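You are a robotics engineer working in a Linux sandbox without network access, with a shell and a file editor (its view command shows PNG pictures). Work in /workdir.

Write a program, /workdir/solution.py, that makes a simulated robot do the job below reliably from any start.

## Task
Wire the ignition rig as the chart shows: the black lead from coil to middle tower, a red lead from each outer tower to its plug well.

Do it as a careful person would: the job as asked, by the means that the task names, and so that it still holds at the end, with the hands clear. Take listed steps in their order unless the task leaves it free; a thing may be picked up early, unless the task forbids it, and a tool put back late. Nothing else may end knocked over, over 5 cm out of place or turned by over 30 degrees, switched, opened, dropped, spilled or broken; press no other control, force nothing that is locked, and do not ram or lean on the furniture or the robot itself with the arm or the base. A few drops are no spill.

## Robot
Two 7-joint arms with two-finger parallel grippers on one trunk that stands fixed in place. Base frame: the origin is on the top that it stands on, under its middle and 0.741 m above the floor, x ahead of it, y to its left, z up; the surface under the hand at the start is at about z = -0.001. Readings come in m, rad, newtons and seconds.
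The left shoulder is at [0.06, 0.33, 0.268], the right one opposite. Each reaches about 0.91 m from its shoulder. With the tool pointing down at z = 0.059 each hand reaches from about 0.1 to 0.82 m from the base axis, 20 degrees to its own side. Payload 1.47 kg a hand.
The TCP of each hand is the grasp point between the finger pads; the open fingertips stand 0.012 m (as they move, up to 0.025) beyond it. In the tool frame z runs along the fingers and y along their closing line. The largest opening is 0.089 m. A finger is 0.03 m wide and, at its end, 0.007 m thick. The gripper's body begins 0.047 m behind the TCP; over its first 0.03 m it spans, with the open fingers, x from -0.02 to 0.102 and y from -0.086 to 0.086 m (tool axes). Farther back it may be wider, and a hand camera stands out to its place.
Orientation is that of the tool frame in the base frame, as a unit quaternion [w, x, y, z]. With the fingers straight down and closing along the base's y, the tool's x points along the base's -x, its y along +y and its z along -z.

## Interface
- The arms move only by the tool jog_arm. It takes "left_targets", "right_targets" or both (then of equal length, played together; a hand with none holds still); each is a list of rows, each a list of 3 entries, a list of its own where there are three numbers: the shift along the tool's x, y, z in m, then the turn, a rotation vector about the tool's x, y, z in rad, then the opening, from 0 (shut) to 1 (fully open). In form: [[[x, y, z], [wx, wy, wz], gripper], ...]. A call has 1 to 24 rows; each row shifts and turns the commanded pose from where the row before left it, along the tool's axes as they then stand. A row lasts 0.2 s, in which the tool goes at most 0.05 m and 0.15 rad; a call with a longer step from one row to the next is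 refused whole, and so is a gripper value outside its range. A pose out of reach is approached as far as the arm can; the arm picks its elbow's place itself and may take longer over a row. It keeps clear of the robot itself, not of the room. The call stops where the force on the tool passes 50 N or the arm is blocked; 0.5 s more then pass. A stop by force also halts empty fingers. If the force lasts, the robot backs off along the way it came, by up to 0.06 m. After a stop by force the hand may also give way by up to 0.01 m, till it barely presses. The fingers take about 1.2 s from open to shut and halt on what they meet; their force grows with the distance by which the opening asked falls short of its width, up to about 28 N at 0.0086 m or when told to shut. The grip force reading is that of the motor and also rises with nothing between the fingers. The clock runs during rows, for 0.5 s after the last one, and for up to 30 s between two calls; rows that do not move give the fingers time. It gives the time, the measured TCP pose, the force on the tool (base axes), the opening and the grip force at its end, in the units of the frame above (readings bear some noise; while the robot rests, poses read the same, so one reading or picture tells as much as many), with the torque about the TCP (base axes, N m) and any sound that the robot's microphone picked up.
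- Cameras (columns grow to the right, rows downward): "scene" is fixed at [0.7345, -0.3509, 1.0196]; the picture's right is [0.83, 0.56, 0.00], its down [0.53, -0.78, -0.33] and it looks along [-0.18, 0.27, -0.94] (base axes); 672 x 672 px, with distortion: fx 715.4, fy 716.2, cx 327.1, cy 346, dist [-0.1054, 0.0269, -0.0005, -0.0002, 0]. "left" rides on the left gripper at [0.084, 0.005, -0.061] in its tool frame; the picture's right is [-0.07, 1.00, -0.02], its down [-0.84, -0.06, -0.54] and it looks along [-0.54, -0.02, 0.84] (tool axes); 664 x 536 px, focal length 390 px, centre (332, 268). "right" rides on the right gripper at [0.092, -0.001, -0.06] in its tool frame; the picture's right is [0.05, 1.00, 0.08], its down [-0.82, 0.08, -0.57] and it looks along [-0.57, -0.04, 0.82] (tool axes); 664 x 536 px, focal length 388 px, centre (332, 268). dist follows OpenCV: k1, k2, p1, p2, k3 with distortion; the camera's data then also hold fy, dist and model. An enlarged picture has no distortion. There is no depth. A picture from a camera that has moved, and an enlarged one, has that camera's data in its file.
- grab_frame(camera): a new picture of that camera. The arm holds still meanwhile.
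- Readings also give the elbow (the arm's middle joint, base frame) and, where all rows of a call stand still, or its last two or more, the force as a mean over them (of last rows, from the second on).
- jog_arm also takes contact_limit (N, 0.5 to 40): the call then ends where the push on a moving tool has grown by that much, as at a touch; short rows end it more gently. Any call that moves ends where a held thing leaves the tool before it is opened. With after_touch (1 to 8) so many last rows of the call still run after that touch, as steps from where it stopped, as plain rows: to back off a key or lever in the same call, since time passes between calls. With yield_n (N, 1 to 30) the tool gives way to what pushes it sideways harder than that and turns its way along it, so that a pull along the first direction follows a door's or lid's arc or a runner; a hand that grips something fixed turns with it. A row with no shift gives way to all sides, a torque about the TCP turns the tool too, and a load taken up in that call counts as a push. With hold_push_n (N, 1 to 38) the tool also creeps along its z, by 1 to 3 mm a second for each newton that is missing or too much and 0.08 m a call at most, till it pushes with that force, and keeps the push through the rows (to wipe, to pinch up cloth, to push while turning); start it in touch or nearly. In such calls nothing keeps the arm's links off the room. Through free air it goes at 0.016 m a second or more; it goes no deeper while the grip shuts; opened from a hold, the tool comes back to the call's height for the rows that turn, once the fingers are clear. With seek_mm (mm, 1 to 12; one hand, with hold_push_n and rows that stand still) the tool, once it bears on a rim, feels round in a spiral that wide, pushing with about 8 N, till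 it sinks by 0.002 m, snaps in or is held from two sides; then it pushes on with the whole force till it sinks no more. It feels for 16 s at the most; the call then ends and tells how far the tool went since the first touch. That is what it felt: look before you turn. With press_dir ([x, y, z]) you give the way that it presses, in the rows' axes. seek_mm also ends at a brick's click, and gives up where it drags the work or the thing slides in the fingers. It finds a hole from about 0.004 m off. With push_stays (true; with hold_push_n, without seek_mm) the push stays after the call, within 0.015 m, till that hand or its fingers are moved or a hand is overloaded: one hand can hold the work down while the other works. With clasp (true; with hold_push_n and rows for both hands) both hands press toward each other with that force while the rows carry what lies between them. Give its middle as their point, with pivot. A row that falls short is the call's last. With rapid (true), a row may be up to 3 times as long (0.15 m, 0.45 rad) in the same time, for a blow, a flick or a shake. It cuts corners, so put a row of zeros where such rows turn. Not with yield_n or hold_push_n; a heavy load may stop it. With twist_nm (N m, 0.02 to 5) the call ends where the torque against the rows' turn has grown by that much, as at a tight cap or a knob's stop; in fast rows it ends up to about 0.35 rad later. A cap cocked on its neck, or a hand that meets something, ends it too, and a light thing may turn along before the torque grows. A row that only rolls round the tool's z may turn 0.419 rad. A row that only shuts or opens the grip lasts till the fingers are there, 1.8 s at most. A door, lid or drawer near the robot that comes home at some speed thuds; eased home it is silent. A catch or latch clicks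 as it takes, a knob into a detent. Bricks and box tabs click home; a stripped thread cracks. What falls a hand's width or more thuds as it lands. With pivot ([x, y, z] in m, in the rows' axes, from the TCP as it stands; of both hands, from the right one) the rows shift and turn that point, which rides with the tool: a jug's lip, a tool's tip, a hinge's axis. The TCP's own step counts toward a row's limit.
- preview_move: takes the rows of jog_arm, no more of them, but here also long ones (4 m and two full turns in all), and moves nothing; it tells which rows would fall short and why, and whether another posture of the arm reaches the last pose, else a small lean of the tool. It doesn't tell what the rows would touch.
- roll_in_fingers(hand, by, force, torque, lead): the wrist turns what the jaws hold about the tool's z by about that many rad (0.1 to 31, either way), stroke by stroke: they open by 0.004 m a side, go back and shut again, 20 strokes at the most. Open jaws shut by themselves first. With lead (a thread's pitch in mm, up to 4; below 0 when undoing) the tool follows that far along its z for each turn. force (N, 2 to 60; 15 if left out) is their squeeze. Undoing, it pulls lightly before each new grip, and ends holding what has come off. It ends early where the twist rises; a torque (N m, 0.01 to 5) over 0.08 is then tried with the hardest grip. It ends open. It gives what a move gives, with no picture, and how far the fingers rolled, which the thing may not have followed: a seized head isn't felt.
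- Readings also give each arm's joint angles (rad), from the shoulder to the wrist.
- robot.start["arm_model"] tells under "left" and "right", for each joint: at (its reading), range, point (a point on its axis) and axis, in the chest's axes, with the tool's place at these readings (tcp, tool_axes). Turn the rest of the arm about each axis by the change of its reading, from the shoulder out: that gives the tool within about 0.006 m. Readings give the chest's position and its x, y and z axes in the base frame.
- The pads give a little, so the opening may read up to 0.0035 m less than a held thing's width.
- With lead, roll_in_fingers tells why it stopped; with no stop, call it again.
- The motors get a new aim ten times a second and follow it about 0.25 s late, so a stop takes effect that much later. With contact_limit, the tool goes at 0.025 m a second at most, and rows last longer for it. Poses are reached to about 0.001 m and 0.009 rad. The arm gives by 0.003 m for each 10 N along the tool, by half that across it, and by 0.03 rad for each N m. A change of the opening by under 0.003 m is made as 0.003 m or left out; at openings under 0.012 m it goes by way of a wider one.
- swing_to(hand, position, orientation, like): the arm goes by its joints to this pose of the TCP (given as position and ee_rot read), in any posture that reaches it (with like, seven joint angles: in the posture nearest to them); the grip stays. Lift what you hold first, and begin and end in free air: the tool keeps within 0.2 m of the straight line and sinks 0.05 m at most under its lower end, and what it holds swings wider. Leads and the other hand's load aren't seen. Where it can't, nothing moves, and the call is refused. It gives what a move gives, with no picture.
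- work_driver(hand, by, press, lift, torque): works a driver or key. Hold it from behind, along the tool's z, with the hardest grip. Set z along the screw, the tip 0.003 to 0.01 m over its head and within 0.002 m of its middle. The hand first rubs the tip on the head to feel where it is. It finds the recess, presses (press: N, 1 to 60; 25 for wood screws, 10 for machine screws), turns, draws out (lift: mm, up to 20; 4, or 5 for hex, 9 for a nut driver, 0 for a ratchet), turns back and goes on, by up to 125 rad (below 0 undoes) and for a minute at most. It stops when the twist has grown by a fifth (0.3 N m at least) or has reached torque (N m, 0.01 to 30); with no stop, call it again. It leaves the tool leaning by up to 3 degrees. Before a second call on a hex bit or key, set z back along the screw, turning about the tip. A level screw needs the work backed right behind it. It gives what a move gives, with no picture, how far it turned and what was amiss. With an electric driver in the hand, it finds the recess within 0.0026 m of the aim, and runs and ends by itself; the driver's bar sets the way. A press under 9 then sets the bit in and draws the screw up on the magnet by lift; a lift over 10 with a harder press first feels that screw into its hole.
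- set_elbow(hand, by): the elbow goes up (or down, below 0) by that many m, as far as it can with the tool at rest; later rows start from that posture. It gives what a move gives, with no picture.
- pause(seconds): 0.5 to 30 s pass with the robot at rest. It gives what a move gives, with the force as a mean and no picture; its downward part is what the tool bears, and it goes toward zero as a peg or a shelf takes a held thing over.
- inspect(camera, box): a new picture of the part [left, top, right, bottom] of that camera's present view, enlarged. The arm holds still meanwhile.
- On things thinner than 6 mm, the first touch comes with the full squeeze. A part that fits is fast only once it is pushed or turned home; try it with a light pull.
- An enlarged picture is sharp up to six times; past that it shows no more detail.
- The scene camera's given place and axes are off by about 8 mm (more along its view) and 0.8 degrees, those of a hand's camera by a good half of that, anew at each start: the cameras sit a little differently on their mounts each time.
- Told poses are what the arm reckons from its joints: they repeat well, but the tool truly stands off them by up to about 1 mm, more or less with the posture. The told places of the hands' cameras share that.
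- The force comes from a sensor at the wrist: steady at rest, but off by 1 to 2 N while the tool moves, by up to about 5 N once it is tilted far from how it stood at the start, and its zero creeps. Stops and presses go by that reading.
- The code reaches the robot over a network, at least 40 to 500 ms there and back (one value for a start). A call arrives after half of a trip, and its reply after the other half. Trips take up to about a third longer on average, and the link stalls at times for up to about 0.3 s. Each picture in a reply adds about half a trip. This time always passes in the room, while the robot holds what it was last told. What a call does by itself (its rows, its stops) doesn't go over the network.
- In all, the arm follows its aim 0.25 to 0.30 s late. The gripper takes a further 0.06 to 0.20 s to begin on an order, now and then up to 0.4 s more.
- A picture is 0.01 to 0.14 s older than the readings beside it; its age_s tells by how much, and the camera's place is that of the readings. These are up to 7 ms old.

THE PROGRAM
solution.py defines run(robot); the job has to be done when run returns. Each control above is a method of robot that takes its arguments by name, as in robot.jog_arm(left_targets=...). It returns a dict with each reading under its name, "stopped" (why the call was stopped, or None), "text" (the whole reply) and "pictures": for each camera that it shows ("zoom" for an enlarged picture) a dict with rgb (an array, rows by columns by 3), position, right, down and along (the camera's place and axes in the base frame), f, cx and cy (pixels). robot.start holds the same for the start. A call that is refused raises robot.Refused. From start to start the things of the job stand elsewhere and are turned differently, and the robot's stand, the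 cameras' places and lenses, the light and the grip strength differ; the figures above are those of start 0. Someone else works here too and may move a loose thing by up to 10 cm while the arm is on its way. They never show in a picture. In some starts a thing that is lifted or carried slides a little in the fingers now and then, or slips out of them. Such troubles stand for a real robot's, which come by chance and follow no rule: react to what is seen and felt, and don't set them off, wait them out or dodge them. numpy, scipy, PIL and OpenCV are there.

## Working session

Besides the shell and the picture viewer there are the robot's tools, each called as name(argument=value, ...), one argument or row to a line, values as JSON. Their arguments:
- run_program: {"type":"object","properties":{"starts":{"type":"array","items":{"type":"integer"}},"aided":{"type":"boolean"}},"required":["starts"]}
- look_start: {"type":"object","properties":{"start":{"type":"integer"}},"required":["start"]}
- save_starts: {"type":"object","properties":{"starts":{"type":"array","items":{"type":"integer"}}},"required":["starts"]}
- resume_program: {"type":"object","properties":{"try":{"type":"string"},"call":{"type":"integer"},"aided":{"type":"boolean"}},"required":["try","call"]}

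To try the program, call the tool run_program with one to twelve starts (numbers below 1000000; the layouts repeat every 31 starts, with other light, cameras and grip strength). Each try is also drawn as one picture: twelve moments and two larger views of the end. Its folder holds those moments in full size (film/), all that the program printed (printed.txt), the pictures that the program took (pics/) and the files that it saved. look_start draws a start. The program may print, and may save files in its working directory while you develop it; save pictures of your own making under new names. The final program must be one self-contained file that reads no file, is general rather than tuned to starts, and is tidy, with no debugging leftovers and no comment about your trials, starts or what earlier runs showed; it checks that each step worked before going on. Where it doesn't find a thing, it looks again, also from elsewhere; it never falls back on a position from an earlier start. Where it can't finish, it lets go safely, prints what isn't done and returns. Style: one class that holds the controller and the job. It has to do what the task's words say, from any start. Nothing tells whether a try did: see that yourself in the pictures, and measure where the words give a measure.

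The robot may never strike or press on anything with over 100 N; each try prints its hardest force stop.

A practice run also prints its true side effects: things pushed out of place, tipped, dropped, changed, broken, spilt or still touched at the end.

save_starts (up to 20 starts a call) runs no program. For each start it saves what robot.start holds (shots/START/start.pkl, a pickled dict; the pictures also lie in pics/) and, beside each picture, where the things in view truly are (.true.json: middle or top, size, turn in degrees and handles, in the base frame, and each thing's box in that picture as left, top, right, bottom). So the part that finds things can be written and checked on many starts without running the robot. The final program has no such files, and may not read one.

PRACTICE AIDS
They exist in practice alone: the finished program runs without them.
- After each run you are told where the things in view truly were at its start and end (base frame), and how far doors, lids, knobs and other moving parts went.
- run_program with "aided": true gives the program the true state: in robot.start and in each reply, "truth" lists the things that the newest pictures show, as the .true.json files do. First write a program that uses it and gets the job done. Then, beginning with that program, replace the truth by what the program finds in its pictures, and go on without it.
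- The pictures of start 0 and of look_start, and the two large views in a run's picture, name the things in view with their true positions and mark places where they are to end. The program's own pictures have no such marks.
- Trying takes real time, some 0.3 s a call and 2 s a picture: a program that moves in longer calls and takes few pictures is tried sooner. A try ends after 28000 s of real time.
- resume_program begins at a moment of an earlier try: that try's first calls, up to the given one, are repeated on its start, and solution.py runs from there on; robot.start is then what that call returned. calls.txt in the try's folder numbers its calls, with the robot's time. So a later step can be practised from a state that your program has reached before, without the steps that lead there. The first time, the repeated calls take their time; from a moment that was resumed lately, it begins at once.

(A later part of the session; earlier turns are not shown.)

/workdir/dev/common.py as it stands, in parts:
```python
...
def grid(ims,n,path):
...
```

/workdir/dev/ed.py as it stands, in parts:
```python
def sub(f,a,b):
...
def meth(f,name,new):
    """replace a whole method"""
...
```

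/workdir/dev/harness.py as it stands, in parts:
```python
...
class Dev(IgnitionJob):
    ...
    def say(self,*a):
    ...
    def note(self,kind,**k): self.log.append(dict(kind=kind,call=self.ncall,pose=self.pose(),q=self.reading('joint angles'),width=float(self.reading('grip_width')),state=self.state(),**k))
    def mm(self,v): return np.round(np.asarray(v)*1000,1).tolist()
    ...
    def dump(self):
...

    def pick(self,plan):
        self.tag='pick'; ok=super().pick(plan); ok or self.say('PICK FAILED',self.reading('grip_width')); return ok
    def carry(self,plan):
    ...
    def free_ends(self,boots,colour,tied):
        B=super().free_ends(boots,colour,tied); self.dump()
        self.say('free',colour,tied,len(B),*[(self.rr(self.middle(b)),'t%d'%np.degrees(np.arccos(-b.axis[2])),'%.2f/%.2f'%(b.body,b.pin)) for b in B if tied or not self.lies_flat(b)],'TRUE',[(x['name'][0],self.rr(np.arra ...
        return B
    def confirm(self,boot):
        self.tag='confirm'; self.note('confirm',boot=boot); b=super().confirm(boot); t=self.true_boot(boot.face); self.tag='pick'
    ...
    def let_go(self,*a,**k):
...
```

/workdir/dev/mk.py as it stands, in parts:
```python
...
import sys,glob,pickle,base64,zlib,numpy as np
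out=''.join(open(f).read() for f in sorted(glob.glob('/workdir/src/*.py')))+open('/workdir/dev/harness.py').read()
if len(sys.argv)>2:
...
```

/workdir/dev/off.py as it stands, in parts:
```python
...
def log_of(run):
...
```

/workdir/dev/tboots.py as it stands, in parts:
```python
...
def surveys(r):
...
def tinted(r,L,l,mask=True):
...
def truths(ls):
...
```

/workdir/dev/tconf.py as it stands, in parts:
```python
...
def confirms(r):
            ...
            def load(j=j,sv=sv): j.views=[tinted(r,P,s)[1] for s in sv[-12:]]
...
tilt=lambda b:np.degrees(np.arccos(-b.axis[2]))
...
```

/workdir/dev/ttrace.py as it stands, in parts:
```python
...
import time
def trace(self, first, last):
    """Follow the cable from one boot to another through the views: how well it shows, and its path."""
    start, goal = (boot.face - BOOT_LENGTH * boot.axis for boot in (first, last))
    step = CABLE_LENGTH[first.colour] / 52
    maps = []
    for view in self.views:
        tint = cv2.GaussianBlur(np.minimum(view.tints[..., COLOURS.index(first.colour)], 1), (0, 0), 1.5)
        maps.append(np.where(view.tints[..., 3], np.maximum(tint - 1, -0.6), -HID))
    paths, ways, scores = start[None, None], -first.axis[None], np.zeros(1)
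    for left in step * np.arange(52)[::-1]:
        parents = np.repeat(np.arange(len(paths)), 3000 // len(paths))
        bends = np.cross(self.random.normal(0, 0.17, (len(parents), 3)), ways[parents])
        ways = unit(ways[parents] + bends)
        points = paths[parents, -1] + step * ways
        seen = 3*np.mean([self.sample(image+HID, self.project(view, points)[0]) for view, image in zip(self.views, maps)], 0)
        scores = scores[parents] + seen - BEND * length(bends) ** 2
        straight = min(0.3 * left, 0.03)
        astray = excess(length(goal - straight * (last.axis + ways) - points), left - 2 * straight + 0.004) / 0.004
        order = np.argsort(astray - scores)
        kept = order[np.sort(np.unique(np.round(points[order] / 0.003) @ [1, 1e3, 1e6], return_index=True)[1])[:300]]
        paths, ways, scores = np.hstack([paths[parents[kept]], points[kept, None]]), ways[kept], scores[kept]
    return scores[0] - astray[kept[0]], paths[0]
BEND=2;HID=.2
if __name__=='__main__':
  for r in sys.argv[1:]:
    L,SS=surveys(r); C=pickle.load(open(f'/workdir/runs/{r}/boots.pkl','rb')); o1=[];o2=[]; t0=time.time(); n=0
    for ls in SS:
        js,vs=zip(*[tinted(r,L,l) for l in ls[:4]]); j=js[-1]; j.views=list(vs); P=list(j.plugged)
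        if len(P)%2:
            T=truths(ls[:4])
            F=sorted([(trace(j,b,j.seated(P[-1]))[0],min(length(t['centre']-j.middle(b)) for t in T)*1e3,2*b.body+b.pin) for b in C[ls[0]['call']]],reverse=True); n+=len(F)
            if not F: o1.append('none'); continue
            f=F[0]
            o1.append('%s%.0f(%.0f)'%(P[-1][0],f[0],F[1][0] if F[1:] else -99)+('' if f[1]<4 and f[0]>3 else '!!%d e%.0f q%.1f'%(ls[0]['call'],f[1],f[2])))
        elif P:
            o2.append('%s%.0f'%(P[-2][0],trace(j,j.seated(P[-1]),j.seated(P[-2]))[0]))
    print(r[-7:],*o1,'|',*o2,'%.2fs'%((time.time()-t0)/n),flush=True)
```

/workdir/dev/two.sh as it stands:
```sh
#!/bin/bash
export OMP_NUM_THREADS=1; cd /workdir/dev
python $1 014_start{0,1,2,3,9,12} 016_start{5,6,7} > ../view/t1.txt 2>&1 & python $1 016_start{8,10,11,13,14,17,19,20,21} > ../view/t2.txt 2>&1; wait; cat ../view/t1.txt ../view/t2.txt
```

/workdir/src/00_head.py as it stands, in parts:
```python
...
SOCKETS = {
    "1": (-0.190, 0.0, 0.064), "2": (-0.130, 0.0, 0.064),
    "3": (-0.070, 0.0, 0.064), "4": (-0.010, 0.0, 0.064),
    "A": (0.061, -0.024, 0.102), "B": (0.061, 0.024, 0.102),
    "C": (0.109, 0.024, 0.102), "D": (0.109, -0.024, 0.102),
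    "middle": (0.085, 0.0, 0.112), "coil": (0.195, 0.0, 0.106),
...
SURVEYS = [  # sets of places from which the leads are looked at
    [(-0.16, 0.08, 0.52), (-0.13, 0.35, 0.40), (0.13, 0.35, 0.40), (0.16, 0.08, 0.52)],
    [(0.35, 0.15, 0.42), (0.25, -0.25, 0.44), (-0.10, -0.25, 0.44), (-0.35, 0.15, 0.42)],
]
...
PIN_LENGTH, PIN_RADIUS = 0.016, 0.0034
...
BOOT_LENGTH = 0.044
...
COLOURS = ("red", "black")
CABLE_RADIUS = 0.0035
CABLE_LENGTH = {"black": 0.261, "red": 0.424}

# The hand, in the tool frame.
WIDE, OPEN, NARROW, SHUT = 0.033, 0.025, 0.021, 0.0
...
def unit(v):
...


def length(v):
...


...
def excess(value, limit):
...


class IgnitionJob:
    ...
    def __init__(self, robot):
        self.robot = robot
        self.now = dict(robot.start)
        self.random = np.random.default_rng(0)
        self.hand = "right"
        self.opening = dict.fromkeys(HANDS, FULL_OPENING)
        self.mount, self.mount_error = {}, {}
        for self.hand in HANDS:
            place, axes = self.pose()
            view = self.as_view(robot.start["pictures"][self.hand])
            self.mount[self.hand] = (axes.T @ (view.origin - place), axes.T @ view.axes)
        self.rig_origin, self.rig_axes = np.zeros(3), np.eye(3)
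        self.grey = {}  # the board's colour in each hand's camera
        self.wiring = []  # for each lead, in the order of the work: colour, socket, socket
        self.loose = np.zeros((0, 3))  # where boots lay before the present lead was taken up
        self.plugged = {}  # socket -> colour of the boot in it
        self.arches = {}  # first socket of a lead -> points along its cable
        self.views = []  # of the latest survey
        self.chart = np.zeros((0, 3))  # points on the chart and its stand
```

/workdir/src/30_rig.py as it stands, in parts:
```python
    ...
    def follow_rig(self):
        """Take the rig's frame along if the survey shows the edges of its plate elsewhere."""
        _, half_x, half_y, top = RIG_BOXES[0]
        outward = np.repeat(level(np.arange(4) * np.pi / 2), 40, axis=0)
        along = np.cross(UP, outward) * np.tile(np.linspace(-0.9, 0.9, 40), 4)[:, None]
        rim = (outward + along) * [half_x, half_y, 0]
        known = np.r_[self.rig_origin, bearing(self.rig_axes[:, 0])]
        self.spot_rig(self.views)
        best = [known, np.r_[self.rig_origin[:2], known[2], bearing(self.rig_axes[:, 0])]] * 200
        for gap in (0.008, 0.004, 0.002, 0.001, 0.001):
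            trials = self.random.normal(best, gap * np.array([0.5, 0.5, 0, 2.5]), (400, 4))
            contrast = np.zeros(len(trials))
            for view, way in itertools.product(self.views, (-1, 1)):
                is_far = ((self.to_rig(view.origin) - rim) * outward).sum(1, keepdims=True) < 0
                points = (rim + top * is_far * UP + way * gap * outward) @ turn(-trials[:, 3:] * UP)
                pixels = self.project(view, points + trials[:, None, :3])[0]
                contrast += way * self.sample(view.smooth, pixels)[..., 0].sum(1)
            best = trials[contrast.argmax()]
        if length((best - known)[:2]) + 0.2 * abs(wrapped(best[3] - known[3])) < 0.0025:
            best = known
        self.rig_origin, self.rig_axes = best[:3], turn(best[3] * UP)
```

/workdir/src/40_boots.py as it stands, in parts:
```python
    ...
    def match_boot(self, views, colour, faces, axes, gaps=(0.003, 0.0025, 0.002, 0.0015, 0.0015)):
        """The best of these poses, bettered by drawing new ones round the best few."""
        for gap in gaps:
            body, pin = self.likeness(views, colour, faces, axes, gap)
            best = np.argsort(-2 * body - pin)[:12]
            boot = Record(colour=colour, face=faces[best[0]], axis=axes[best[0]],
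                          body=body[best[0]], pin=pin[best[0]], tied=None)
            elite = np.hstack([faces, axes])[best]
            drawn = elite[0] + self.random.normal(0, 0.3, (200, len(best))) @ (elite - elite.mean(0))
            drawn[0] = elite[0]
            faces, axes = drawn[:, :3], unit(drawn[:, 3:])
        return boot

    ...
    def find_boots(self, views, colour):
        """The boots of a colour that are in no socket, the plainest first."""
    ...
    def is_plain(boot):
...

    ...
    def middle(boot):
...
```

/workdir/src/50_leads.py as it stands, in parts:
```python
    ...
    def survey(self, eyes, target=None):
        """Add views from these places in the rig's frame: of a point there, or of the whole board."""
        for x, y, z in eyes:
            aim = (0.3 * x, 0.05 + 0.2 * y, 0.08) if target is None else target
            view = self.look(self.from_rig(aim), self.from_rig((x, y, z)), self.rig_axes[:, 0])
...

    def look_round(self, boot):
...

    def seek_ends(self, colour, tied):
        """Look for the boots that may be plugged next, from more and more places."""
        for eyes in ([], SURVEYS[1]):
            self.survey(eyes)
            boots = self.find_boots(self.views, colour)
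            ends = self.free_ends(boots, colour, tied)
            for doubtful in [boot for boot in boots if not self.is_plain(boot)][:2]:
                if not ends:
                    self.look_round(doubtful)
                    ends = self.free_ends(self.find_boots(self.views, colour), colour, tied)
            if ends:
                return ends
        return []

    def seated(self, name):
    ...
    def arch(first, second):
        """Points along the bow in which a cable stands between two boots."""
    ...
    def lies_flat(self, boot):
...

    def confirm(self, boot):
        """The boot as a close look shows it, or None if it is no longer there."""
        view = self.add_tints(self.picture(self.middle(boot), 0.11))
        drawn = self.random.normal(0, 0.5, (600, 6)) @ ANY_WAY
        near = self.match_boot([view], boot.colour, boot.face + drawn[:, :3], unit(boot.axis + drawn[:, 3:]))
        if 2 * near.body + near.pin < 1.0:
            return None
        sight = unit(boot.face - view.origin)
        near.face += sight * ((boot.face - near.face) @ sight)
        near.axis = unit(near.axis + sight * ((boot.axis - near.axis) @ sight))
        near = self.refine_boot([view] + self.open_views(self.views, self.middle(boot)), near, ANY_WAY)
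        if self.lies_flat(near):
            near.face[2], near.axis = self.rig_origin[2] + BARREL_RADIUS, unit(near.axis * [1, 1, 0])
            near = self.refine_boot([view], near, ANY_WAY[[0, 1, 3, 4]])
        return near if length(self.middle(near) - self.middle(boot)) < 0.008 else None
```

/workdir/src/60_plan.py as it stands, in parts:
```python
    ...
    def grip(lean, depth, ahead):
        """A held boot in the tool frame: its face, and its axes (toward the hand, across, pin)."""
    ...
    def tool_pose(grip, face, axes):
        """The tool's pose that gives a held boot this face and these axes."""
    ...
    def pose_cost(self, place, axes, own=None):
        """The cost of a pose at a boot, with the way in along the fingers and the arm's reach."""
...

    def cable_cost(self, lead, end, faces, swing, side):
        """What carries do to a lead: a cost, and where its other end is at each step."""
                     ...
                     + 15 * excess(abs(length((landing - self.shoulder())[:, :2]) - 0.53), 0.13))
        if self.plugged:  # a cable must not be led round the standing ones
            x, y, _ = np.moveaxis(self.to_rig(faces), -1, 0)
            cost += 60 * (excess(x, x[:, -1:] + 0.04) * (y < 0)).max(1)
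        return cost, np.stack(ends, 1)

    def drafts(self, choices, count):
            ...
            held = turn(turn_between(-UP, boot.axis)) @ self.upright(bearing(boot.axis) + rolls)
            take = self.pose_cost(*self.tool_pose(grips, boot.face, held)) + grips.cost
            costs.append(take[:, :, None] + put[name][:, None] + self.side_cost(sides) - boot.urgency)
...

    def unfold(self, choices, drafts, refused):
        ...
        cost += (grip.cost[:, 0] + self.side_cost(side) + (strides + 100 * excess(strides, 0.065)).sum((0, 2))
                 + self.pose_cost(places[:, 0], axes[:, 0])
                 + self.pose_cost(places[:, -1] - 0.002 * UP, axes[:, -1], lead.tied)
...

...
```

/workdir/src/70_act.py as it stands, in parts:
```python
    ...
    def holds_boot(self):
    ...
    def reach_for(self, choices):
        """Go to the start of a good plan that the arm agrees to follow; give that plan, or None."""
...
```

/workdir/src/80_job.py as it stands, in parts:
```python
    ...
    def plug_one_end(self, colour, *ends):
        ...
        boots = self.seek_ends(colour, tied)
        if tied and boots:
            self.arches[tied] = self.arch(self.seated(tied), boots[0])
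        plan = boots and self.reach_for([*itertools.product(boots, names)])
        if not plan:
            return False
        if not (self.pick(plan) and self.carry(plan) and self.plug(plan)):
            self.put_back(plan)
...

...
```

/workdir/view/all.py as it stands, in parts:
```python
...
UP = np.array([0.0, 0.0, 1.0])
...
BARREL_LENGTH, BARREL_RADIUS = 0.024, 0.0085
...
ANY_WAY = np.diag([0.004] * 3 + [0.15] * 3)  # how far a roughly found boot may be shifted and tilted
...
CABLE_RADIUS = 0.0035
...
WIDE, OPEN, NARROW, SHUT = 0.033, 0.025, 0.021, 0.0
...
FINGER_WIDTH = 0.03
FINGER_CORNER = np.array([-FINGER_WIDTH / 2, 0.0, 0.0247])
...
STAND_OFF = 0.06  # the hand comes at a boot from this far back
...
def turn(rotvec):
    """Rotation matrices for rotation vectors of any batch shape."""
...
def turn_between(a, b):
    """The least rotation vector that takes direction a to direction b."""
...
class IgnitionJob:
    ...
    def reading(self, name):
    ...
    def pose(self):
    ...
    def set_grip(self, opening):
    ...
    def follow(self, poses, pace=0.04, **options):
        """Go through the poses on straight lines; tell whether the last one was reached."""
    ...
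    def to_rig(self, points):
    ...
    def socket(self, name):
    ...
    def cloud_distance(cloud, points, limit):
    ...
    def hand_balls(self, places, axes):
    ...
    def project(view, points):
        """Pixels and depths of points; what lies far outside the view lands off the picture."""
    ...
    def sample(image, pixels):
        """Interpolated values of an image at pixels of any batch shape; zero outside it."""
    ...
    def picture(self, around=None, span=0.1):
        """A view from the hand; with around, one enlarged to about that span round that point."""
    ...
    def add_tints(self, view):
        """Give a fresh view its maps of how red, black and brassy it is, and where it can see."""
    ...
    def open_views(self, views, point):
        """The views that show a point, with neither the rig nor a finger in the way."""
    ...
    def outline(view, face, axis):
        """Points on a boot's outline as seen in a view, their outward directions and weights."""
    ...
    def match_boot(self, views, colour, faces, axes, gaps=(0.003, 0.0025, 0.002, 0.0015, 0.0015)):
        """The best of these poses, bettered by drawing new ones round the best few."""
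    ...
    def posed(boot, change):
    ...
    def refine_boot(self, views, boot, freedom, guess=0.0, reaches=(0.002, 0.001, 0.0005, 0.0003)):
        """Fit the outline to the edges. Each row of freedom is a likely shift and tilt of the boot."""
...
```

View /workdir/view/m.png

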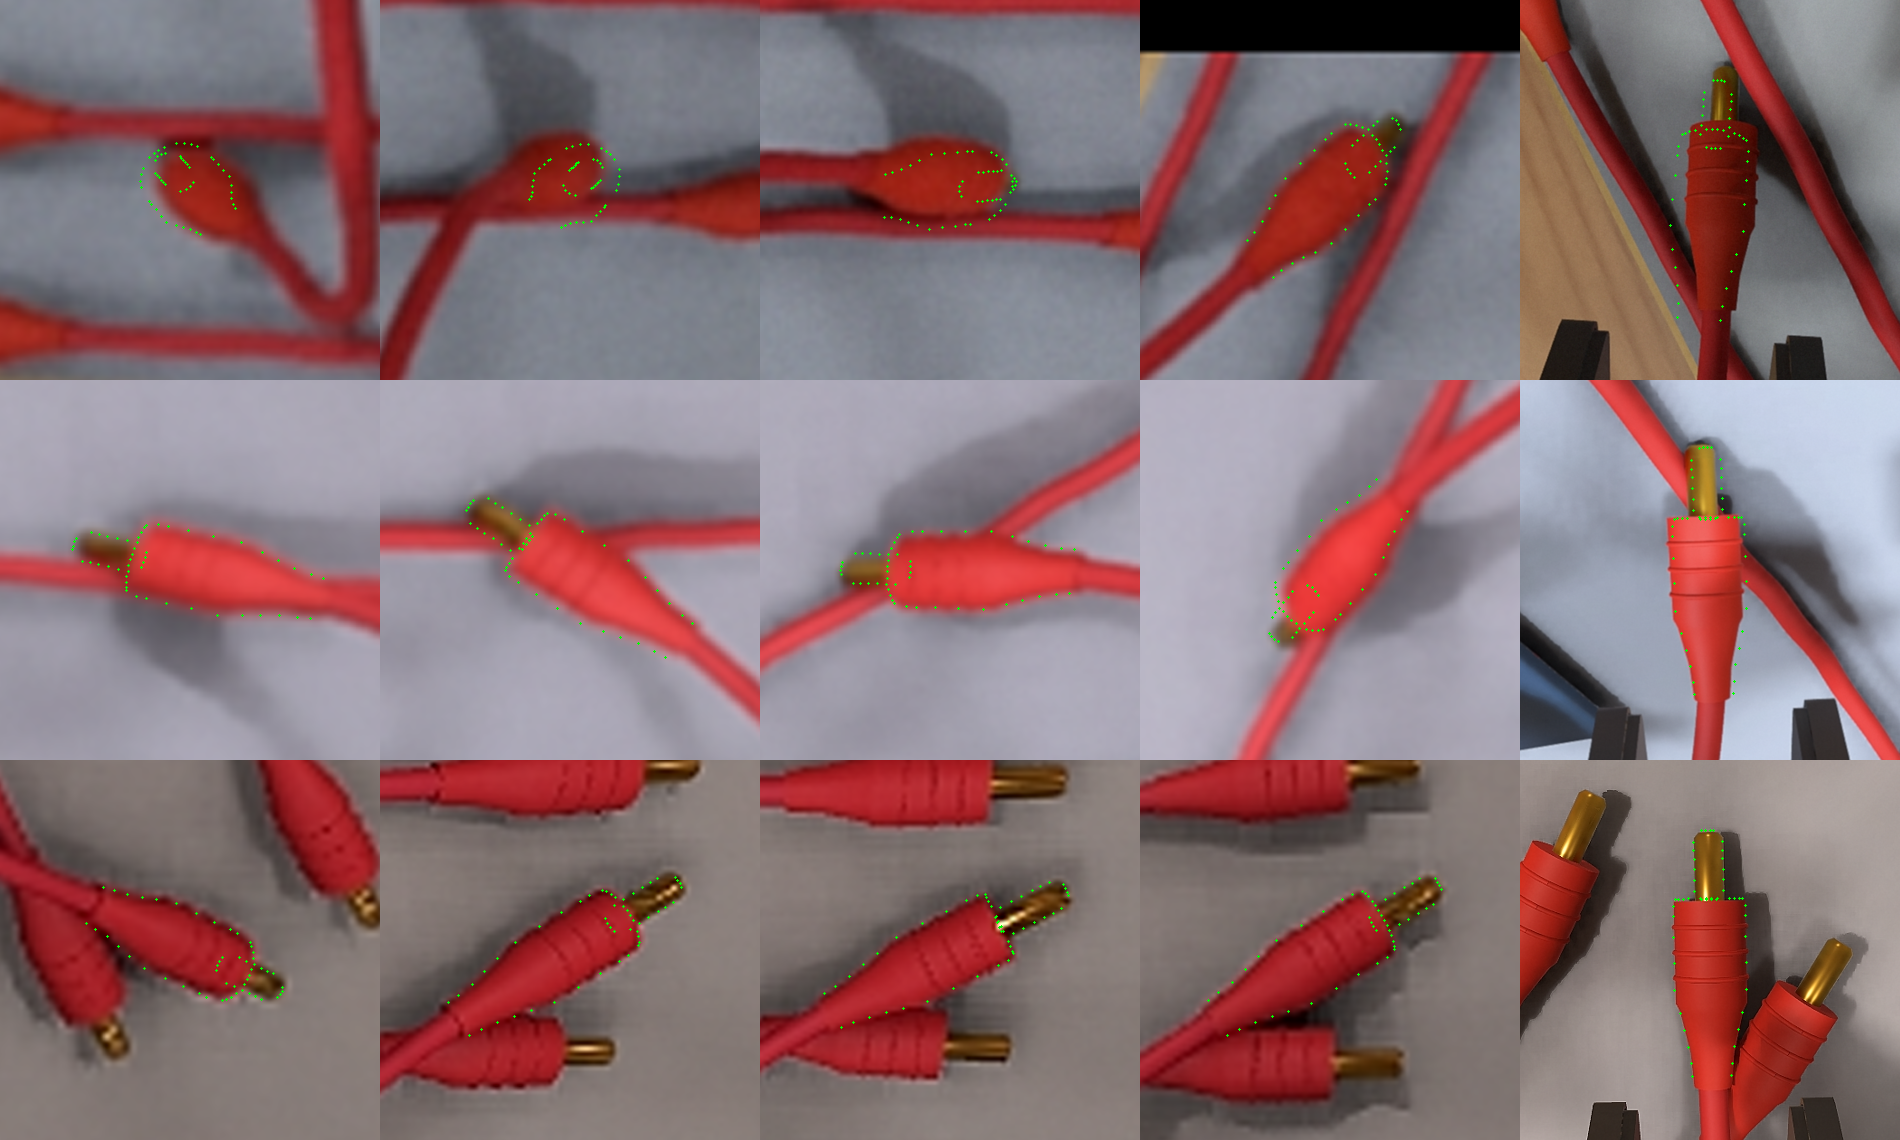

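```bash
cd /workdir/dev && export OMP_NUM_THREADS=1 && cp -r ../src ../view/src_016 && python - <<'E'
from ed import *
sub('30_rig.py',"< 0.0025:","< 0.006:")

# ---- leads
meth('50_leads.py','seek_ends','''    def seek_ends(self, colour, tied):
        """Look for the boots that may be plugged next, from more and more places."""
        for eyes in ([], SURVEYS[1]):
            self.survey(eyes)
            ends = self.free_ends(self.find_boots(self.views, colour), colour, tied)
            if ends and not self.is_plain(ends[0]):
                self.look_round(ends[0])
                ends = self.free_ends(self.find_boots(self.views, colour), colour, tied)
            if ends and (eyes or self.is_plain(ends[0])):
                return ends
        return []
''')
meth('50_leads.py','free_ends','''    def trace(self, first, last):
        """Follow the cable from one boot to another through the views: how well it shows, and its path."""
        start, goal = (boot.face - BOOT_LENGTH * boot.axis for boot in (first, last))
        step, channel = CABLE_LENGTH[first.colour] / 52, COLOURS.index(first.colour)
        maps = [(cv2.GaussianBlur(view.tints[..., channel].clip(0.3, 0.8), (0, 0), 1.5) - 0.65)
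                * view.tints[..., 3] for view in self.views]
        paths, ways, scores = start[None, None], -first.axis[None], np.zeros(1)
        for left in step * np.arange(52)[::-1]:
            parents = np.repeat(np.arange(len(paths)), 3000 // len(paths))
            bends = np.cross(self.random.normal(0, 0.17, (len(parents), 3)), ways[parents])
            ways = unit(ways[parents] + bends)
            points = paths[parents, -1] + step * ways
            seen = [self.sample(image, self.project(view, points)[0]) for view, image in zip(self.views, maps)]
            scores = scores[parents] + 5 * np.mean(seen, axis=0) - 2 * length(bends) ** 2
            straight = min(0.3 * left, 0.03)
            short = excess(length(goal - points - straight * (last.axis + ways)), left - 2 * straight)
            order = np.argsort(250 * short - scores)
            cells = np.round(points[order] / 0.003) @ [1, 1e3, 1e6]
            kept = order[np.sort(np.unique(cells, return_index=True)[1])[:300]]
            paths, ways, scores = np.hstack([paths[parents[kept]], points[kept, None]]), ways[kept], scores[kept]
        return scores[0] - 250 * short[kept[0]], paths[0]

    @staticmethod
    def pair_up(boots, span):
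        """Give each boot its likeliest other end, and note how crooked that lead would lie."""
        def crook(pair):
            a, b = pair
            line = a.face - b.face
            return abs(length(line) - span) / 0.1 + length(a.axis - unit(line)) + length(b.axis + unit(line))

        for boot in boots:
            boot.other_end, boot.crook = boot.face - span * unit(boot.axis * [1, 1, 0]), np.inf
        for a, b in sorted(itertools.combinations(boots, 2), key=crook):
            if a.crook == b.crook == np.inf:
                a.other_end, b.other_end = b.face, a.face
                a.crook = b.crook = crook((a, b))

    def free_ends(self, boots, colour, tied):
        """Of these boots the end of the lead in socket tied, or else the ends of the loose leads."""
        count = (2 if colour == "black" else 8) - list(self.plugged.values()).count(colour)
        plain = [boot for boot in boots if self.is_plain(boot)][:count] or boots[:1]
        self.pair_up(plain, CABLE_LENGTH[colour] + 2 * BOOT_LENGTH - 0.007)
        if not tied:
            for boot in plain:  # a lead that lies astray is taken first, so that the rest can be told apart
                in_socket = min(length(boot.face - self.socket(name)) for name in SOCKETS) < PIN_LENGTH
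                boot.urgency = 4 * (boot.crook > STRAIGHT) + 12 * in_socket
            return plain
        best, ends = 0.0, []
        for boot in boots:
            score, path = self.trace(boot, self.seated(tied))
            score += 8 * (2 * boot.body + boot.pin - 1)
            if boot.crook > STRAIGHT and score > best:
                best, ends, self.arches[tied] = score, [boot], path
                boot.tied, boot.other_end = tied, self.socket(tied)
        return ends
''')
sub('40_boots.py',"pin=pin[best[0]], tied=None)","pin=pin[best[0]], tied=None, crook=np.inf, urgency=0)")
sub('00_head.py','''"red": 0.424}
''','''"red": 0.424}
STRAIGHT = 0.9  # two boots less crooked than this are the ends of one lead
''')
sub('00_head.py','''        self.loose = np.zeros((0, 3))  # where boots lay before the present lead was taken up
''','')
sub('50_leads.py','''        for x, y, z in eyes:
''','''        for x, y, z in self.random.normal(eyes, 0.008):
''')
E
cat > tends.py <<'E'
from tboots import *
for r in sys.argv[1:]:
    L,SS=surveys(r); C=pickle.load(open(f'/workdir/runs/{r}/boots.pkl','rb')); o1=[]
    for ls in SS:
        js,vs=zip(*[tinted(r,L,l) for l in ls[:4]]); j=js[-1]; j.views=list(vs); P=list(j.plugged)
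        if len(P)%2:
            T=truths(ls[:4]); B=C[ls[0]['call']]
            for b in B: b.crook=np.inf; b.urgency=0
            tr=j.trace
            def trace(b,l):
                s=tr(b,l); b.s=s[0]+8*(2*b.body+b.pin-1); return s
            j.trace=trace
            E=j.free_ends(B,j.plugged[P[-1]],P[-1])
            if not E: o1.append('NONE%d'%ls[0]['call']); continue
            b=E[0]; e=min(length(t['centre']-j.middle(b)) for t in T)*1e3
            o1.append('%s%.0f(%.0f,%.0f)'%(P[-1][0],b.s,max([x.s for x in B if x is not b and x.crook>.9],default=-99),max([x.s for x in B if x.crook<.9],default=-99))+('' if e<4 else '!!%d e%.0f q%.1f'%(ls[0]['call'],e,2*b.body+b.pin)))
    print(r[-7:],*o1,flush=True)
E
./two.sh tends.py
```

```text
_start0 m38(-6,-99) m23(6,-99) D26(-35,-15) A19(5,26) B34(6,-17) C35(6,-99)
_start1 m40(-11,-99) D31(-99,24) A31(7,-9) B32(11,25) C33(7,-99)
_start2 c33(-20,-99) D20(-99,-16) A14(-20,14) B21(-4,-24) C24(-0,-99)
_start3 m33(-21,-99) D29(-99,-10) A16(-99,24) B34(-2,-12) C33(14,-99)
_start9 c42(-17,-99) D35(-99,-18) A35(-11,-20) A35(-6,-7) B37(-18,-14) C36(3,-99)
start12 m28(-7,-99) D26(-32,-21) A28(-3,-12) B25(-6,-22) C28(12,-99)
_start5 m32(-1,-99) D32(-52,-13) A32(-3,-4) B33(3,5) C29(8,-99)
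_start6 m25(-2,-99) D26(-99,-25) A16(-5,12) B23(-1,-14) C23(2,-99)
_start7 m26(-24,-99) D26(-26,-3) A25(-3,-20) B32(0,-13) B32(3,-3) C29(9,-99)
_start8 m29(-21,-99) D24(-55,-21) A14(-2,8)!!228 e13 q1.1 B29(-9,-28) C29(-8,-99)
start10 m35(-26,-99) D34(-99,3) A25(-8,23) A22(2,22) B37(-7,-10) C38(6,-99)
start11 m34(9,-99) D28(-99,12) A21(-11,-1) B31(0,-99)
start13 m34(-113,-99) D29(-99,12) A28(2,-22) A28(-16,5) A31(-17,15) A31(-30,8) A28(-13,16) A28(-7,21)
start14 m35(-123,-99) D32(-17,-24) A32(-8,14)
start17 m33(-16,-99) D23(-25,6) A27(1,4)!!205 e4 q1.4 B34(14,-7) C34(6,-99)
start19 m31(-69,-99) D35(-99,-12) A24(-0,-23) B28(6,-25) C26(10,-99)
start20 m21(-10,-99) D21(-99,-24) A16(-12,-34) B21(0,-24) C22(2,-99)
start21 m25(-7,-99) D32(-99,-18) A30(-11,-13) B29(-3,3) C24(6,-99)
```

```bash
cd /workdir/dev && export OMP_NUM_THREADS=1 && python - <<'E'
from ed import *
meth('50_leads.py','seek_ends','''    def seek_ends(self, colour, tied):
        """Look for the boots that may be plugged next, from more places if there is doubt."""
        for eyes in ([], SURVEYS[1]):
            self.survey(eyes)
            ends, sure = self.free_ends(self.find_boots(self.views, colour), colour, tied)
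            if ends and not self.is_plain(ends[0]):
                self.look_round(ends[0])
                ends, sure = self.free_ends(self.find_boots(self.views, colour), colour, tied)
            if sure:
                break
        return ends
''')
meth('50_leads.py','free_ends','''    def free_ends(self, boots, colour, tied):
        """The end of the lead in socket tied, or else the ends of the loose leads; and whether that is sure."""
        count = (2 if colour == "black" else 8) - list(self.plugged.values()).count(colour)
        plain = [boot for boot in boots if self.is_plain(boot)][:count]
        self.pair_up(plain or boots, CABLE_LENGTH[colour] + 2 * BOOT_LENGTH - 0.007)
        if not tied:
            self.loose = np.reshape([boot.face for boot in plain], (-1, 3))
            for boot in plain:  # a lead that lies astray is taken first, so that the rest can be told apart
                in_socket = min(length(boot.face - self.socket(name)) for name in SOCKETS) < PIN_LENGTH
                boot.urgency = 4 * (boot.crook > 0.9) + 12 * in_socket
            return plain or boots[:1], bool(plain)
        best, ends = 50.0, []
        for boot in boots:
            score, path = self.trace(boot, self.seated(tied))
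            moved = self.cloud_distance(self.loose, boot.face[None], 0.01)[0]
            score += 8 * (2 * boot.body + boot.pin) + 20 * min(boot.crook, 1.5) + 1000 * moved
            if score > best:
                best, ends, self.arches[tied] = score, [boot], path
                boot.tied, boot.other_end = tied, self.socket(tied)
        return ends, any(self.is_plain(end) and (len(plain) == count or end.axis[2] < -0.3) for end in ends)
''')
sub('00_head.py','''STRAIGHT = 0.9  # two boots less crooked than this are the ends of one lead
''','')
sub('00_head.py','''        self.plugged = {}''','''        self.loose = np.zeros((0, 3))  # where boots lay before the present lead was taken up
        self.plugged = {}''')
sub('80_job.py','''        if tied and boots:
            self.arches[tied] = self.arch(self.seated(tied), boots[0])
''','')
sub('dev/tends.py',"b.s=s[0]+8*(2*b.body+b.pin-1)","b.s=s[0]+8*(2*b.body+b.pin)+20*min(b.crook,1.5)+1000*j.cloud_distance(j.loose,b.face[None],.01)[0]")
sub('dev/tends.py',"P[-1])\n            if not E","P[-1])[0]\n            if not E")
sub('dev/harness.py',"B=super().free_ends(boots,colour,tied); self.dump()","B,sure=super().free_ends(boots,colour,tied); self.dump()")
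sub('dev/harness.py',"self.say('free',colour,tied,len(B),","self.say('free',colour,tied,len(B),'' if sure else 'UNSURE',")
sub('dev/harness.py',"        return B\n","        return B,sure\n")
E
./two.sh tends.py
```

```text
_start0 m86(42,-99) m71(54,-99) D74(13,4) A67(53,48) B82(54,6) C83(54,-99)
_start1 m88(37,-99) D79(-99,43) A79(55,10) B80(59,44) C81(55,-99)
_start2 c81(28,-99) D68(-99,2) A62(28,34) B69(44,-4) C72(48,-99)
_start3 m81(27,-99) D77(-99,9) A64(-99,42) B82(46,10) C81(62,-99)
_start9 c90(31,-99) D83(-99,1) A83(37,-1) A83(42,11) B85(30,4) C84(51,-99)
start12 m76(41,-99) D74(16,-2) A76(45,7) B73(42,-2) C76(60,-99)
_start5 m80(47,-99) D80(-4,-3) A80(45,7) B81(51,15) C77(56,-99)
_start6 m73(46,-99) D74(-99,-16) A64(43,21) B71(47,-5) C71(50,-99)
_start7 m74(24,-99) D74(22,9) A73(45,-10) B80(48,-3) B80(51,6) C77(57,-99)
_start8 m77(27,-99) D72(-7,-11) A62(46,18)!!228 e13 q1.1 B77(39,-18) C77(40,-99)
start10 m83(22,-99) D82(-99,12) A73(40,34) A70(50,35) B85(41,-1) C86(54,-99)
start11 m82(57,-99) D76(-99,21) A69(37,9) B79(48,-99)
start13 m82(-65,-99) D77(-99,22) A76(50,-12) A76(32,17) A79(31,27) A79(18,19) A76(35,28) A76(41,30)
start14 m83(-75,-99) D80(31,-13) A80(40,24)
start17 m81(32,-99) D71(23,16) A75(49,15)!!205 e4 q1.4 B82(62,2) C82(54,-99)
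start19 m79(-21,-99) D83(-99,-2) A72(48,-8) B76(54,-13) C74(58,-99)
start20 m69(38,-99) D69(-99,-14) A64(36,-16) B69(48,-15) C70(50,-99)
start21 m73(41,-99) D80(-99,-9) A78(37,-3) B77(45,13) C72(54,-99)
```

```bash
cd /workdir/dev && export OMP_NUM_THREADS=1 && python - <<'E'
from ed import *
sub('50_leads.py',"best, ends = 50.0, []","best, ends = 55.0, []")
sub('60_plan.py','''        if self.plugged:  # a cable must not be led round the standing ones
            x, y, _ = np.moveaxis(self.to_rig(faces), -1, 0)
            cost += 60 * (excess(x, x[:, -1:] + 0.04) * (y < 0)).max(1)
''','')
sub('60_plan.py','''    def cable_cost(''','''    def take_cost(self, boot, place, axes):
        """The cost of the pose in which a boot is gripped. A touch on its cable would move a tied one."""
        cost = self.pose_cost(place, axes)
        for back in np.linspace(0, STAND_OFF, 3) if boot.tied else ():
            points, radii = self.hand_balls(place - back * axes[..., 2], axes)
            room = self.cloud_distance(self.arches[boot.tied][5:], points, 0.07) - radii
            cost += 120 * excess(0.015, room).max(-1)
        return cost

    def crossing_cost(self, lead, faces):
        """A red boot may cross the rig only where it passes neither through nor round the black loop."""
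        x, y, _ = np.moveaxis(self.to_rig(np.linspace(faces[:, :-1], faces[:, 1:], 4)), -1, 0)
        inside = np.minimum(excess(x, SOCKETS["A"][0]), excess(0.02, abs(y)))
        return 1500 * inside.max((0, 2)) * (lead.colour == "red")

    def cable_cost(''')
sub('60_plan.py',"take = self.pose_cost(*self.tool_pose(grips, boot.face, held))","take = self.take_cost(boot, *self.tool_pose(grips, boot.face, held))")
sub('60_plan.py',"+ self.pose_cost(places[:, 0], axes[:, 0])","+ self.take_cost(lead, places[:, 0], axes[:, 0]) + self.crossing_cost(lead, faces)")

meth('50_leads.py','confirm','''    def confirm(self, boot):
        """The boot as a close look shows it, with the leads that lie round it; None if it is gone."""
        view = self.add_tints(self.picture(self.middle(boot), 0.11))
        near = self.match_boot([view], boot.colour, *self.posed(boot, self.random.normal(0, 0.6, (900, 6)) @ ANY_WAY))
        if 2 * near.body + near.pin < 1.0:
            return None
        sight = unit(boot.face - view.origin)
        near.face += sight * ((boot.face - near.face) @ sight)
        near.axis = unit(near.axis + sight * ((boot.axis - near.axis) @ sight))
        views = [view] + self.open_views(self.views, self.middle(boot))
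        in_depth = np.kron(self.random.normal(0, 1.2, (400, 2)), sight) @ ANY_WAY
        near = self.match_boot(views, boot.colour, *self.posed(near, in_depth), gaps=(0.002,))
        near = self.refine_boot(views, Record(**{**vars(boot), "face": near.face, "axis": near.axis}), ANY_WAY)
        if self.lies_flat(near):
            near.face[2], near.axis = self.rig_origin[2] + BARREL_RADIUS, unit(near.axis * [1, 1, 0])
            near = self.refine_boot([view], near, ANY_WAY[[0, 1, 3, 4]])
        floor = self.middle(near) + np.mgrid[-0.05:0.05:0.002, -0.05:0.05:0.002, 0:1].reshape(3, -1).T
        floor[:, 2] = self.rig_origin[2] + 1.5 * CABLE_RADIUS
        beside = abs((floor - view.origin) @ unit(np.cross(near.axis, near.face - view.origin))) > 0.011
        near.litter = floor[beside & (self.sample(view.tints, self.project(view, floor)[0])[:, 0] > 0.5)]
        return near
''')
meth('70_act.py','pick','''    def face_boot(self, choices):
        """Bring the hand before a boot that a close look bears out; give the plan and that boot."""
        for _ in range(3):
            plan = self.reach_for(choices)
            boot = plan and self.confirm(plan.boot)
            if not boot:
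                break
            if length(self.middle(boot) - self.middle(plan.boot)) < 0.005 and boot.axis @ plan.boot.axis > 0.98:
                return plan, boot
            choices = [(boot, plan.socket)]
            self.let_go()
        return None, None

    def shove(self, boot, place, axes, margin):
        """The least shift along the closing line that keeps the fingers off the leads round a boot."""
        x, y, z = ((boot.litter + CABLE_RADIUS * UP - place) @ axes).T
        y = y[(abs(x) < FINGER_WIDTH / 2 + margin) & (z < FINGER_CORNER[2] + margin)]
        shift = min(np.linspace(-0.016, 0.016, 17),
                    key=lambda shift: excess(0.0185 + margin, abs(y - shift)).sum() + 0.3 * abs(shift))
        return shift * unit(axes[:, 1] * [1, 1, 0])

    def pick(self, plan, boot):
        """Grip the boot. Where a lead lies close to it, the fingertips first shove it away from that."""
        held = turn(turn_between(plan.boot.axis, boot.axis)) @ plan.axes[0] @ plan.grip.axes
        place, axes = self.tool_pose(plan.grip, boot.face, held)
        too_low = excess(0.009, self.to_rig(place + axes @ FINGER_CORNER)[2])
        over = place + too_low * axes[:, 2] / min(axes[2, 2], -0.4)
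        opening = self.opening[self.hand] = NARROW if too_low else WIDE
        self.follow([(place - 0.025 * axes[:, 2], axes)], pace=0.015)
        for margin in (0.004, 0.008, 0.012):
            shift = self.shove(boot, place, axes, margin) * (too_low > 0)
            way = [over] * 3 + [over + shift] * 3 + [place + shift]
            self.follow([(point, axes) for point in way], pace=0.005, contact_limit=6)
            if length(self.pose()[0] - way[-1]) < 0.0025:
                self.set_grip(SHUT)
                return self.holds_boot()
            self.set_grip(opening + 0.012)
            self.set_grip(opening)
        return False
''')
sub('80_job.py','''        plan = boots and self.reach_for([*itertools.product(boots, names)])
        if not plan:
            return False
        if not (self.pick(plan) and''','''        plan, boot = self.face_boot([*itertools.product(boots, names)]) if boots else (None, None)
        if not plan:
            return False
        if not (self.pick(plan, boot) and''')
sub('dev/harness.py','''def pick(self,plan):
        self.tag='pick'; ok=super().pick(plan); ok or self.say('PICK FAILED',self.reading('grip_width')); return ok''','''def shove(self,*a):
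        s=super().shove(*a)
        if length(s)>1e-4: self.say('shove',self.mm(s@self.rig_axes))
        return s
    def pick(self,plan,boot):
        self.tag='pick'; self.note('pick',plan=plan,boot=boot); ok=super().pick(plan,boot); w=self.reading('grip_width')
        (ok and .0155<w<.0175) or self.say('odd width' if ok else 'PICK FAILED',w); self.tag='picked'; self.picture(); return ok''')
E
./two.sh tconf.py
```

```text
014_start0 72 true tilt 44 survey 69.8 t47 0.86/0.81 -> None
014_start2 319 true tilt 33 survey 3.4 t31 0.74/0.53 -> 1.2 t33 0.76/0.63
014_start12 272 true tilt 14 survey 2.1 t13 0.59/0.40 -> 2.0 t13 0.68/0.77
47 [1.184 0.372 0.99  0.437] [1.969 1.331 1.719 1.165]
016_start13 391 true tilt 58 survey 9.5 t51 0.61/0.57 -> 1.3 t58 0.68/0.75
016_start13 411 true tilt 58 survey 9.4 t52 0.60/0.59 -> 1.1 t58 0.72/0.76
016_start17 145 true tilt 30 survey 2.7 t29 0.75/0.80 -> 2.9 t30 0.78/0.85
016_start19 159 true tilt 33 survey 2.3 t31 0.79/0.63 -> 2.2 t33 0.74/0.60
016_start20 399 true tilt 32 survey 1.5 t30 0.71/0.51 -> 2.1 t30 0.74/0.60
44 [1.2   0.676 0.984 0.399] [2.036 2.222 1.776 2.171]
```

```bash
cd /workdir/dev && export OMP_NUM_THREADS=1 && python - <<'E'
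from ed import *
meth('50_leads.py','confirm','''    def confirm(self, boot):
        """The boot as a close look shows it, with the leads that lie round it; None if it is gone.

        Only its depth along the line of sight is still taken from the survey."""
        def matched(views, around, freedom, **options):
            poses = self.posed(around, self.random.normal(size=(900, 6)) @ freedom)
            return self.match_boot(views, boot.colour, *poses, **options)

        def as_deep_as(other):
            face, axis = self.posed(seen, np.r_[other.face - seen.face, other.axis - seen.axis] @ in_depth)
            return Record(**{**vars(boot), "face": face, "axis": axis})

        view = self.add_tints(self.picture(self.middle(boot), 0.11))
        seen = matched([view], boot, 0.6 * ANY_WAY)
        if 2 * seen.body + seen.pin < 1.0:
            return None
        sight = unit(seen.face - view.origin)
        in_depth = np.kron(np.eye(2), np.outer(sight, sight))
        views = [view] + self.open_views(self.views, self.middle(boot))
        near = matched(views, as_deep_as(boot), ANY_WAY @ in_depth, gaps=(0.002,))
        near, freedom = as_deep_as(self.refine_boot(views, near, ANY_WAY)), ANY_WAY - ANY_WAY @ in_depth
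        if self.lies_flat(near):
            near.face[2], near.axis = self.rig_origin[2] + BARREL_RADIUS, unit(near.axis * [1, 1, 0])
            freedom = ANY_WAY[[0, 1, 3, 4]]
        near = self.refine_boot([view], near, freedom)
        near.litter = self.litter(view, near)
        return near

    def litter(self, view, boot):
        """Points round a boot at which a view shows a red lead lying on the board."""
        floor = self.middle(boot) + np.mgrid[-0.05:0.05:0.002, -0.05:0.05:0.002, 0:1].reshape(3, -1).T
        floor[:, 2] = self.rig_origin[2] + 1.5 * CABLE_RADIUS
        beside = abs((floor - view.origin) @ unit(np.cross(boot.axis, boot.face - view.origin))) > 0.011
        return floor[beside & (self.sample(view.tints, self.project(view, floor)[0])[:, 0] > 0.5)]
''')
meth('70_act.py','face_boot','''    def face_boot(self, choices):
        """Bring the hand before a boot that a close look bears out; give the plan and that boot."""
        for _ in range(3):
            plan = choices and self.reach_for(choices)
            if not plan:
                break
            boot = self.confirm(plan.boot)
            if boot and length(boot.face - plan.boot.face) < 0.005 and boot.axis @ plan.boot.axis > 0.98:
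                return plan, boot
            self.let_go()
            choices = boot and [(boot, plan.socket)]
        return None, None
''')
sub('80_job.py'," if boots else (None, None)","")
E
./two.sh tconf.py
cat > tshove.py <<'E'
from tconf import *
ims=[]
for r in sys.argv[1:]:
    L=log_of(r); out=[]
    for j,b,t,c,load in confirms(r):
        P=[l for l in L if l.get('kind')=='plug' and 0<l['call']-c['call']<22]
        if not P or b.axis[2]<-.7: continue
        load(); n=j.confirm(b); plan=P[0]['plan']
        if not n: continue
        held = turn(turn_between(plan.boot.axis, n.axis)) @ plan.axes[0] @ plan.grip.axes
        place, axes = j.tool_pose(plan.grip, n.face, held)
        s=[int(round(j.shove(n,place,axes,m)@axes[:,1]*1e3)) for m in (.004,.008,.012)]
        e=length(j.middle(n)-t['centre'])*1e3
        if s[0] or e>2: out.append(f"{c['call']}:{s}".replace(' ','')+(' e%.1f'%e if e>2 else ''))
    print(r,*out,flush=True)
E
./two.sh tshove.py
```

```text
014_start0 72 true tilt 44 survey 69.8 t47 0.86/0.81 -> None
014_start2 319 true tilt 33 survey 3.4 t31 0.74/0.53 -> 1.2 t33 0.89/0.82
014_start12 272 true tilt 14 survey 2.1 t13 0.59/0.40 -> 2.0 t13 0.78/0.80
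47 [1.184 0.372 0.938 0.388] [1.969 1.331 1.599 1.29 ]
016_start13 85 true tilt 47 survey 1.5 t47 0.71/0.87 -> 2.1 t47 0.84/0.84
016_start13 391 true tilt 58 survey 9.5 t51 0.61/0.57 -> 1.3 t58 0.76/0.82
016_start13 411 true tilt 58 survey 9.4 t52 0.60/0.59 -> 1.0 t58 0.89/0.82
016_start17 145 true tilt 30 survey 2.7 t29 0.75/0.80 -> 2.8 t30 0.78/0.83
016_start20 399 true tilt 32 survey 1.5 t30 0.71/0.51 -> 2.1 t30 0.88/0.83
44 [1.2   0.676 0.948 0.371] [2.036 2.222 1.725 2.129]
014_start0 35:[4,8,12] 266:[6,6,6]
014_start1 35:[4,8,12] 119:[2,2,2] 298:[12,16,16]
014_start2 35:[-8,-12,-16] 213:[-4,-4,-4] 248:[-16,-16,-16]
014_start3 35:[-8,-12,-16] 283:[4,8,12]
014_start9 35:[-6,-10,-14] 135:[2,2,0]
014_start12 35:[4,8,12] 385:[0,0,0] e3.2
016_start5 41:[4,8,12]
016_start6 43:[-8,-12,-16]
016_start7 41:[4,8,12] 138:[2,2,0] 522:[0,0,0] e4.5
016_start8 41:[4,8,12]
016_start10 41:[-8,-12,-16] 176:[-4,-4,-4] 239:[-4,-2,-2]
016_start11 41:[4,8,12] 118:[2,2,4] 229:[12,16,16]
016_start13 41:[4,8,12] 85:[0,0,0] e2.1 119:[2,2,2]
016_start14 41:[4,8,12]
016_start17 41:[-8,-12,-16] 273:[4,8,12]
016_start19 41:[-8,-12,-16] 199:[-4,-2,-2]
016_start20 41:[4,8,12] 209:[-6,-8,-8]
016_start21 41:[-6,-10,-14]
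```

```bash
cd /workdir/dev && export OMP_NUM_THREADS=1 && cat > vconf.py <<'E'
from tconf import *
ims=[]
for a in sys.argv[1:]:
  r,call=a.split(':')
  for j,b,t,c,load in confirms(r):
    if abs(c['call']-int(call))>2: continue
    load(); n=j.confirm(b); print(a,(j.middle(b)-t['centre'])*1e3,n and ((j.middle(n)-t['centre'])*1e3,tilt(n)),tilt(b),t['tilt'],j.to_rig(np.array(t['centre'])))
    v=j.picture(); im=v.rgb.copy()
    for bb,col in((b,(0,0,255)),(n,(0,255,0))):
        if bb:
            for q in j.project(v,j.outline(v,bb.face,bb.axis)[0])[0]: cv2.circle(im,tuple(np.int32(q)),2,col,-1)
    if n:
        for q in j.project(v,n.litter)[0]: cv2.circle(im,tuple(np.int32(q)),1,(255,255,0),-1)
    ims.append(cv2.resize(im,None,fx=.75,fy=.75,interpolation=cv2.INTER_AREA))
common.grid(ims,4,'/workdir/view/m.png')
E
python vconf.py 014_start12:385 016_start7:522 014_start2:248 014_start0:266
```

```text
014_start12:385 [-0.161  1.527 -0.229] (array([ 1.548, -0.063, -2.746]), np.float64(87.9151593951307)) 89.52216801754746 90 [0.326 0.203 0.009]
016_start7:522 [0.751 2.072 1.331] (array([ 1.734, -0.407, -4.135]), np.float64(86.45813533475194)) 89.90023909033998 90 [0.323 0.149 0.008]
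014_start2:248 [-0.446 -0.004  0.53 ] (array([-0.046, -0.901,  0.806]), np.float64(84.63041985463632)) 85.73060112412547 86 [0.118 0.137 0.014]
014_start0:266 [ 0.564 -0.637 -0.55 ] (array([ 0.095, -0.11 , -0.208]), np.float64(90.0)) 84.89891365323369 86 [0.165 0.185 0.009]
```

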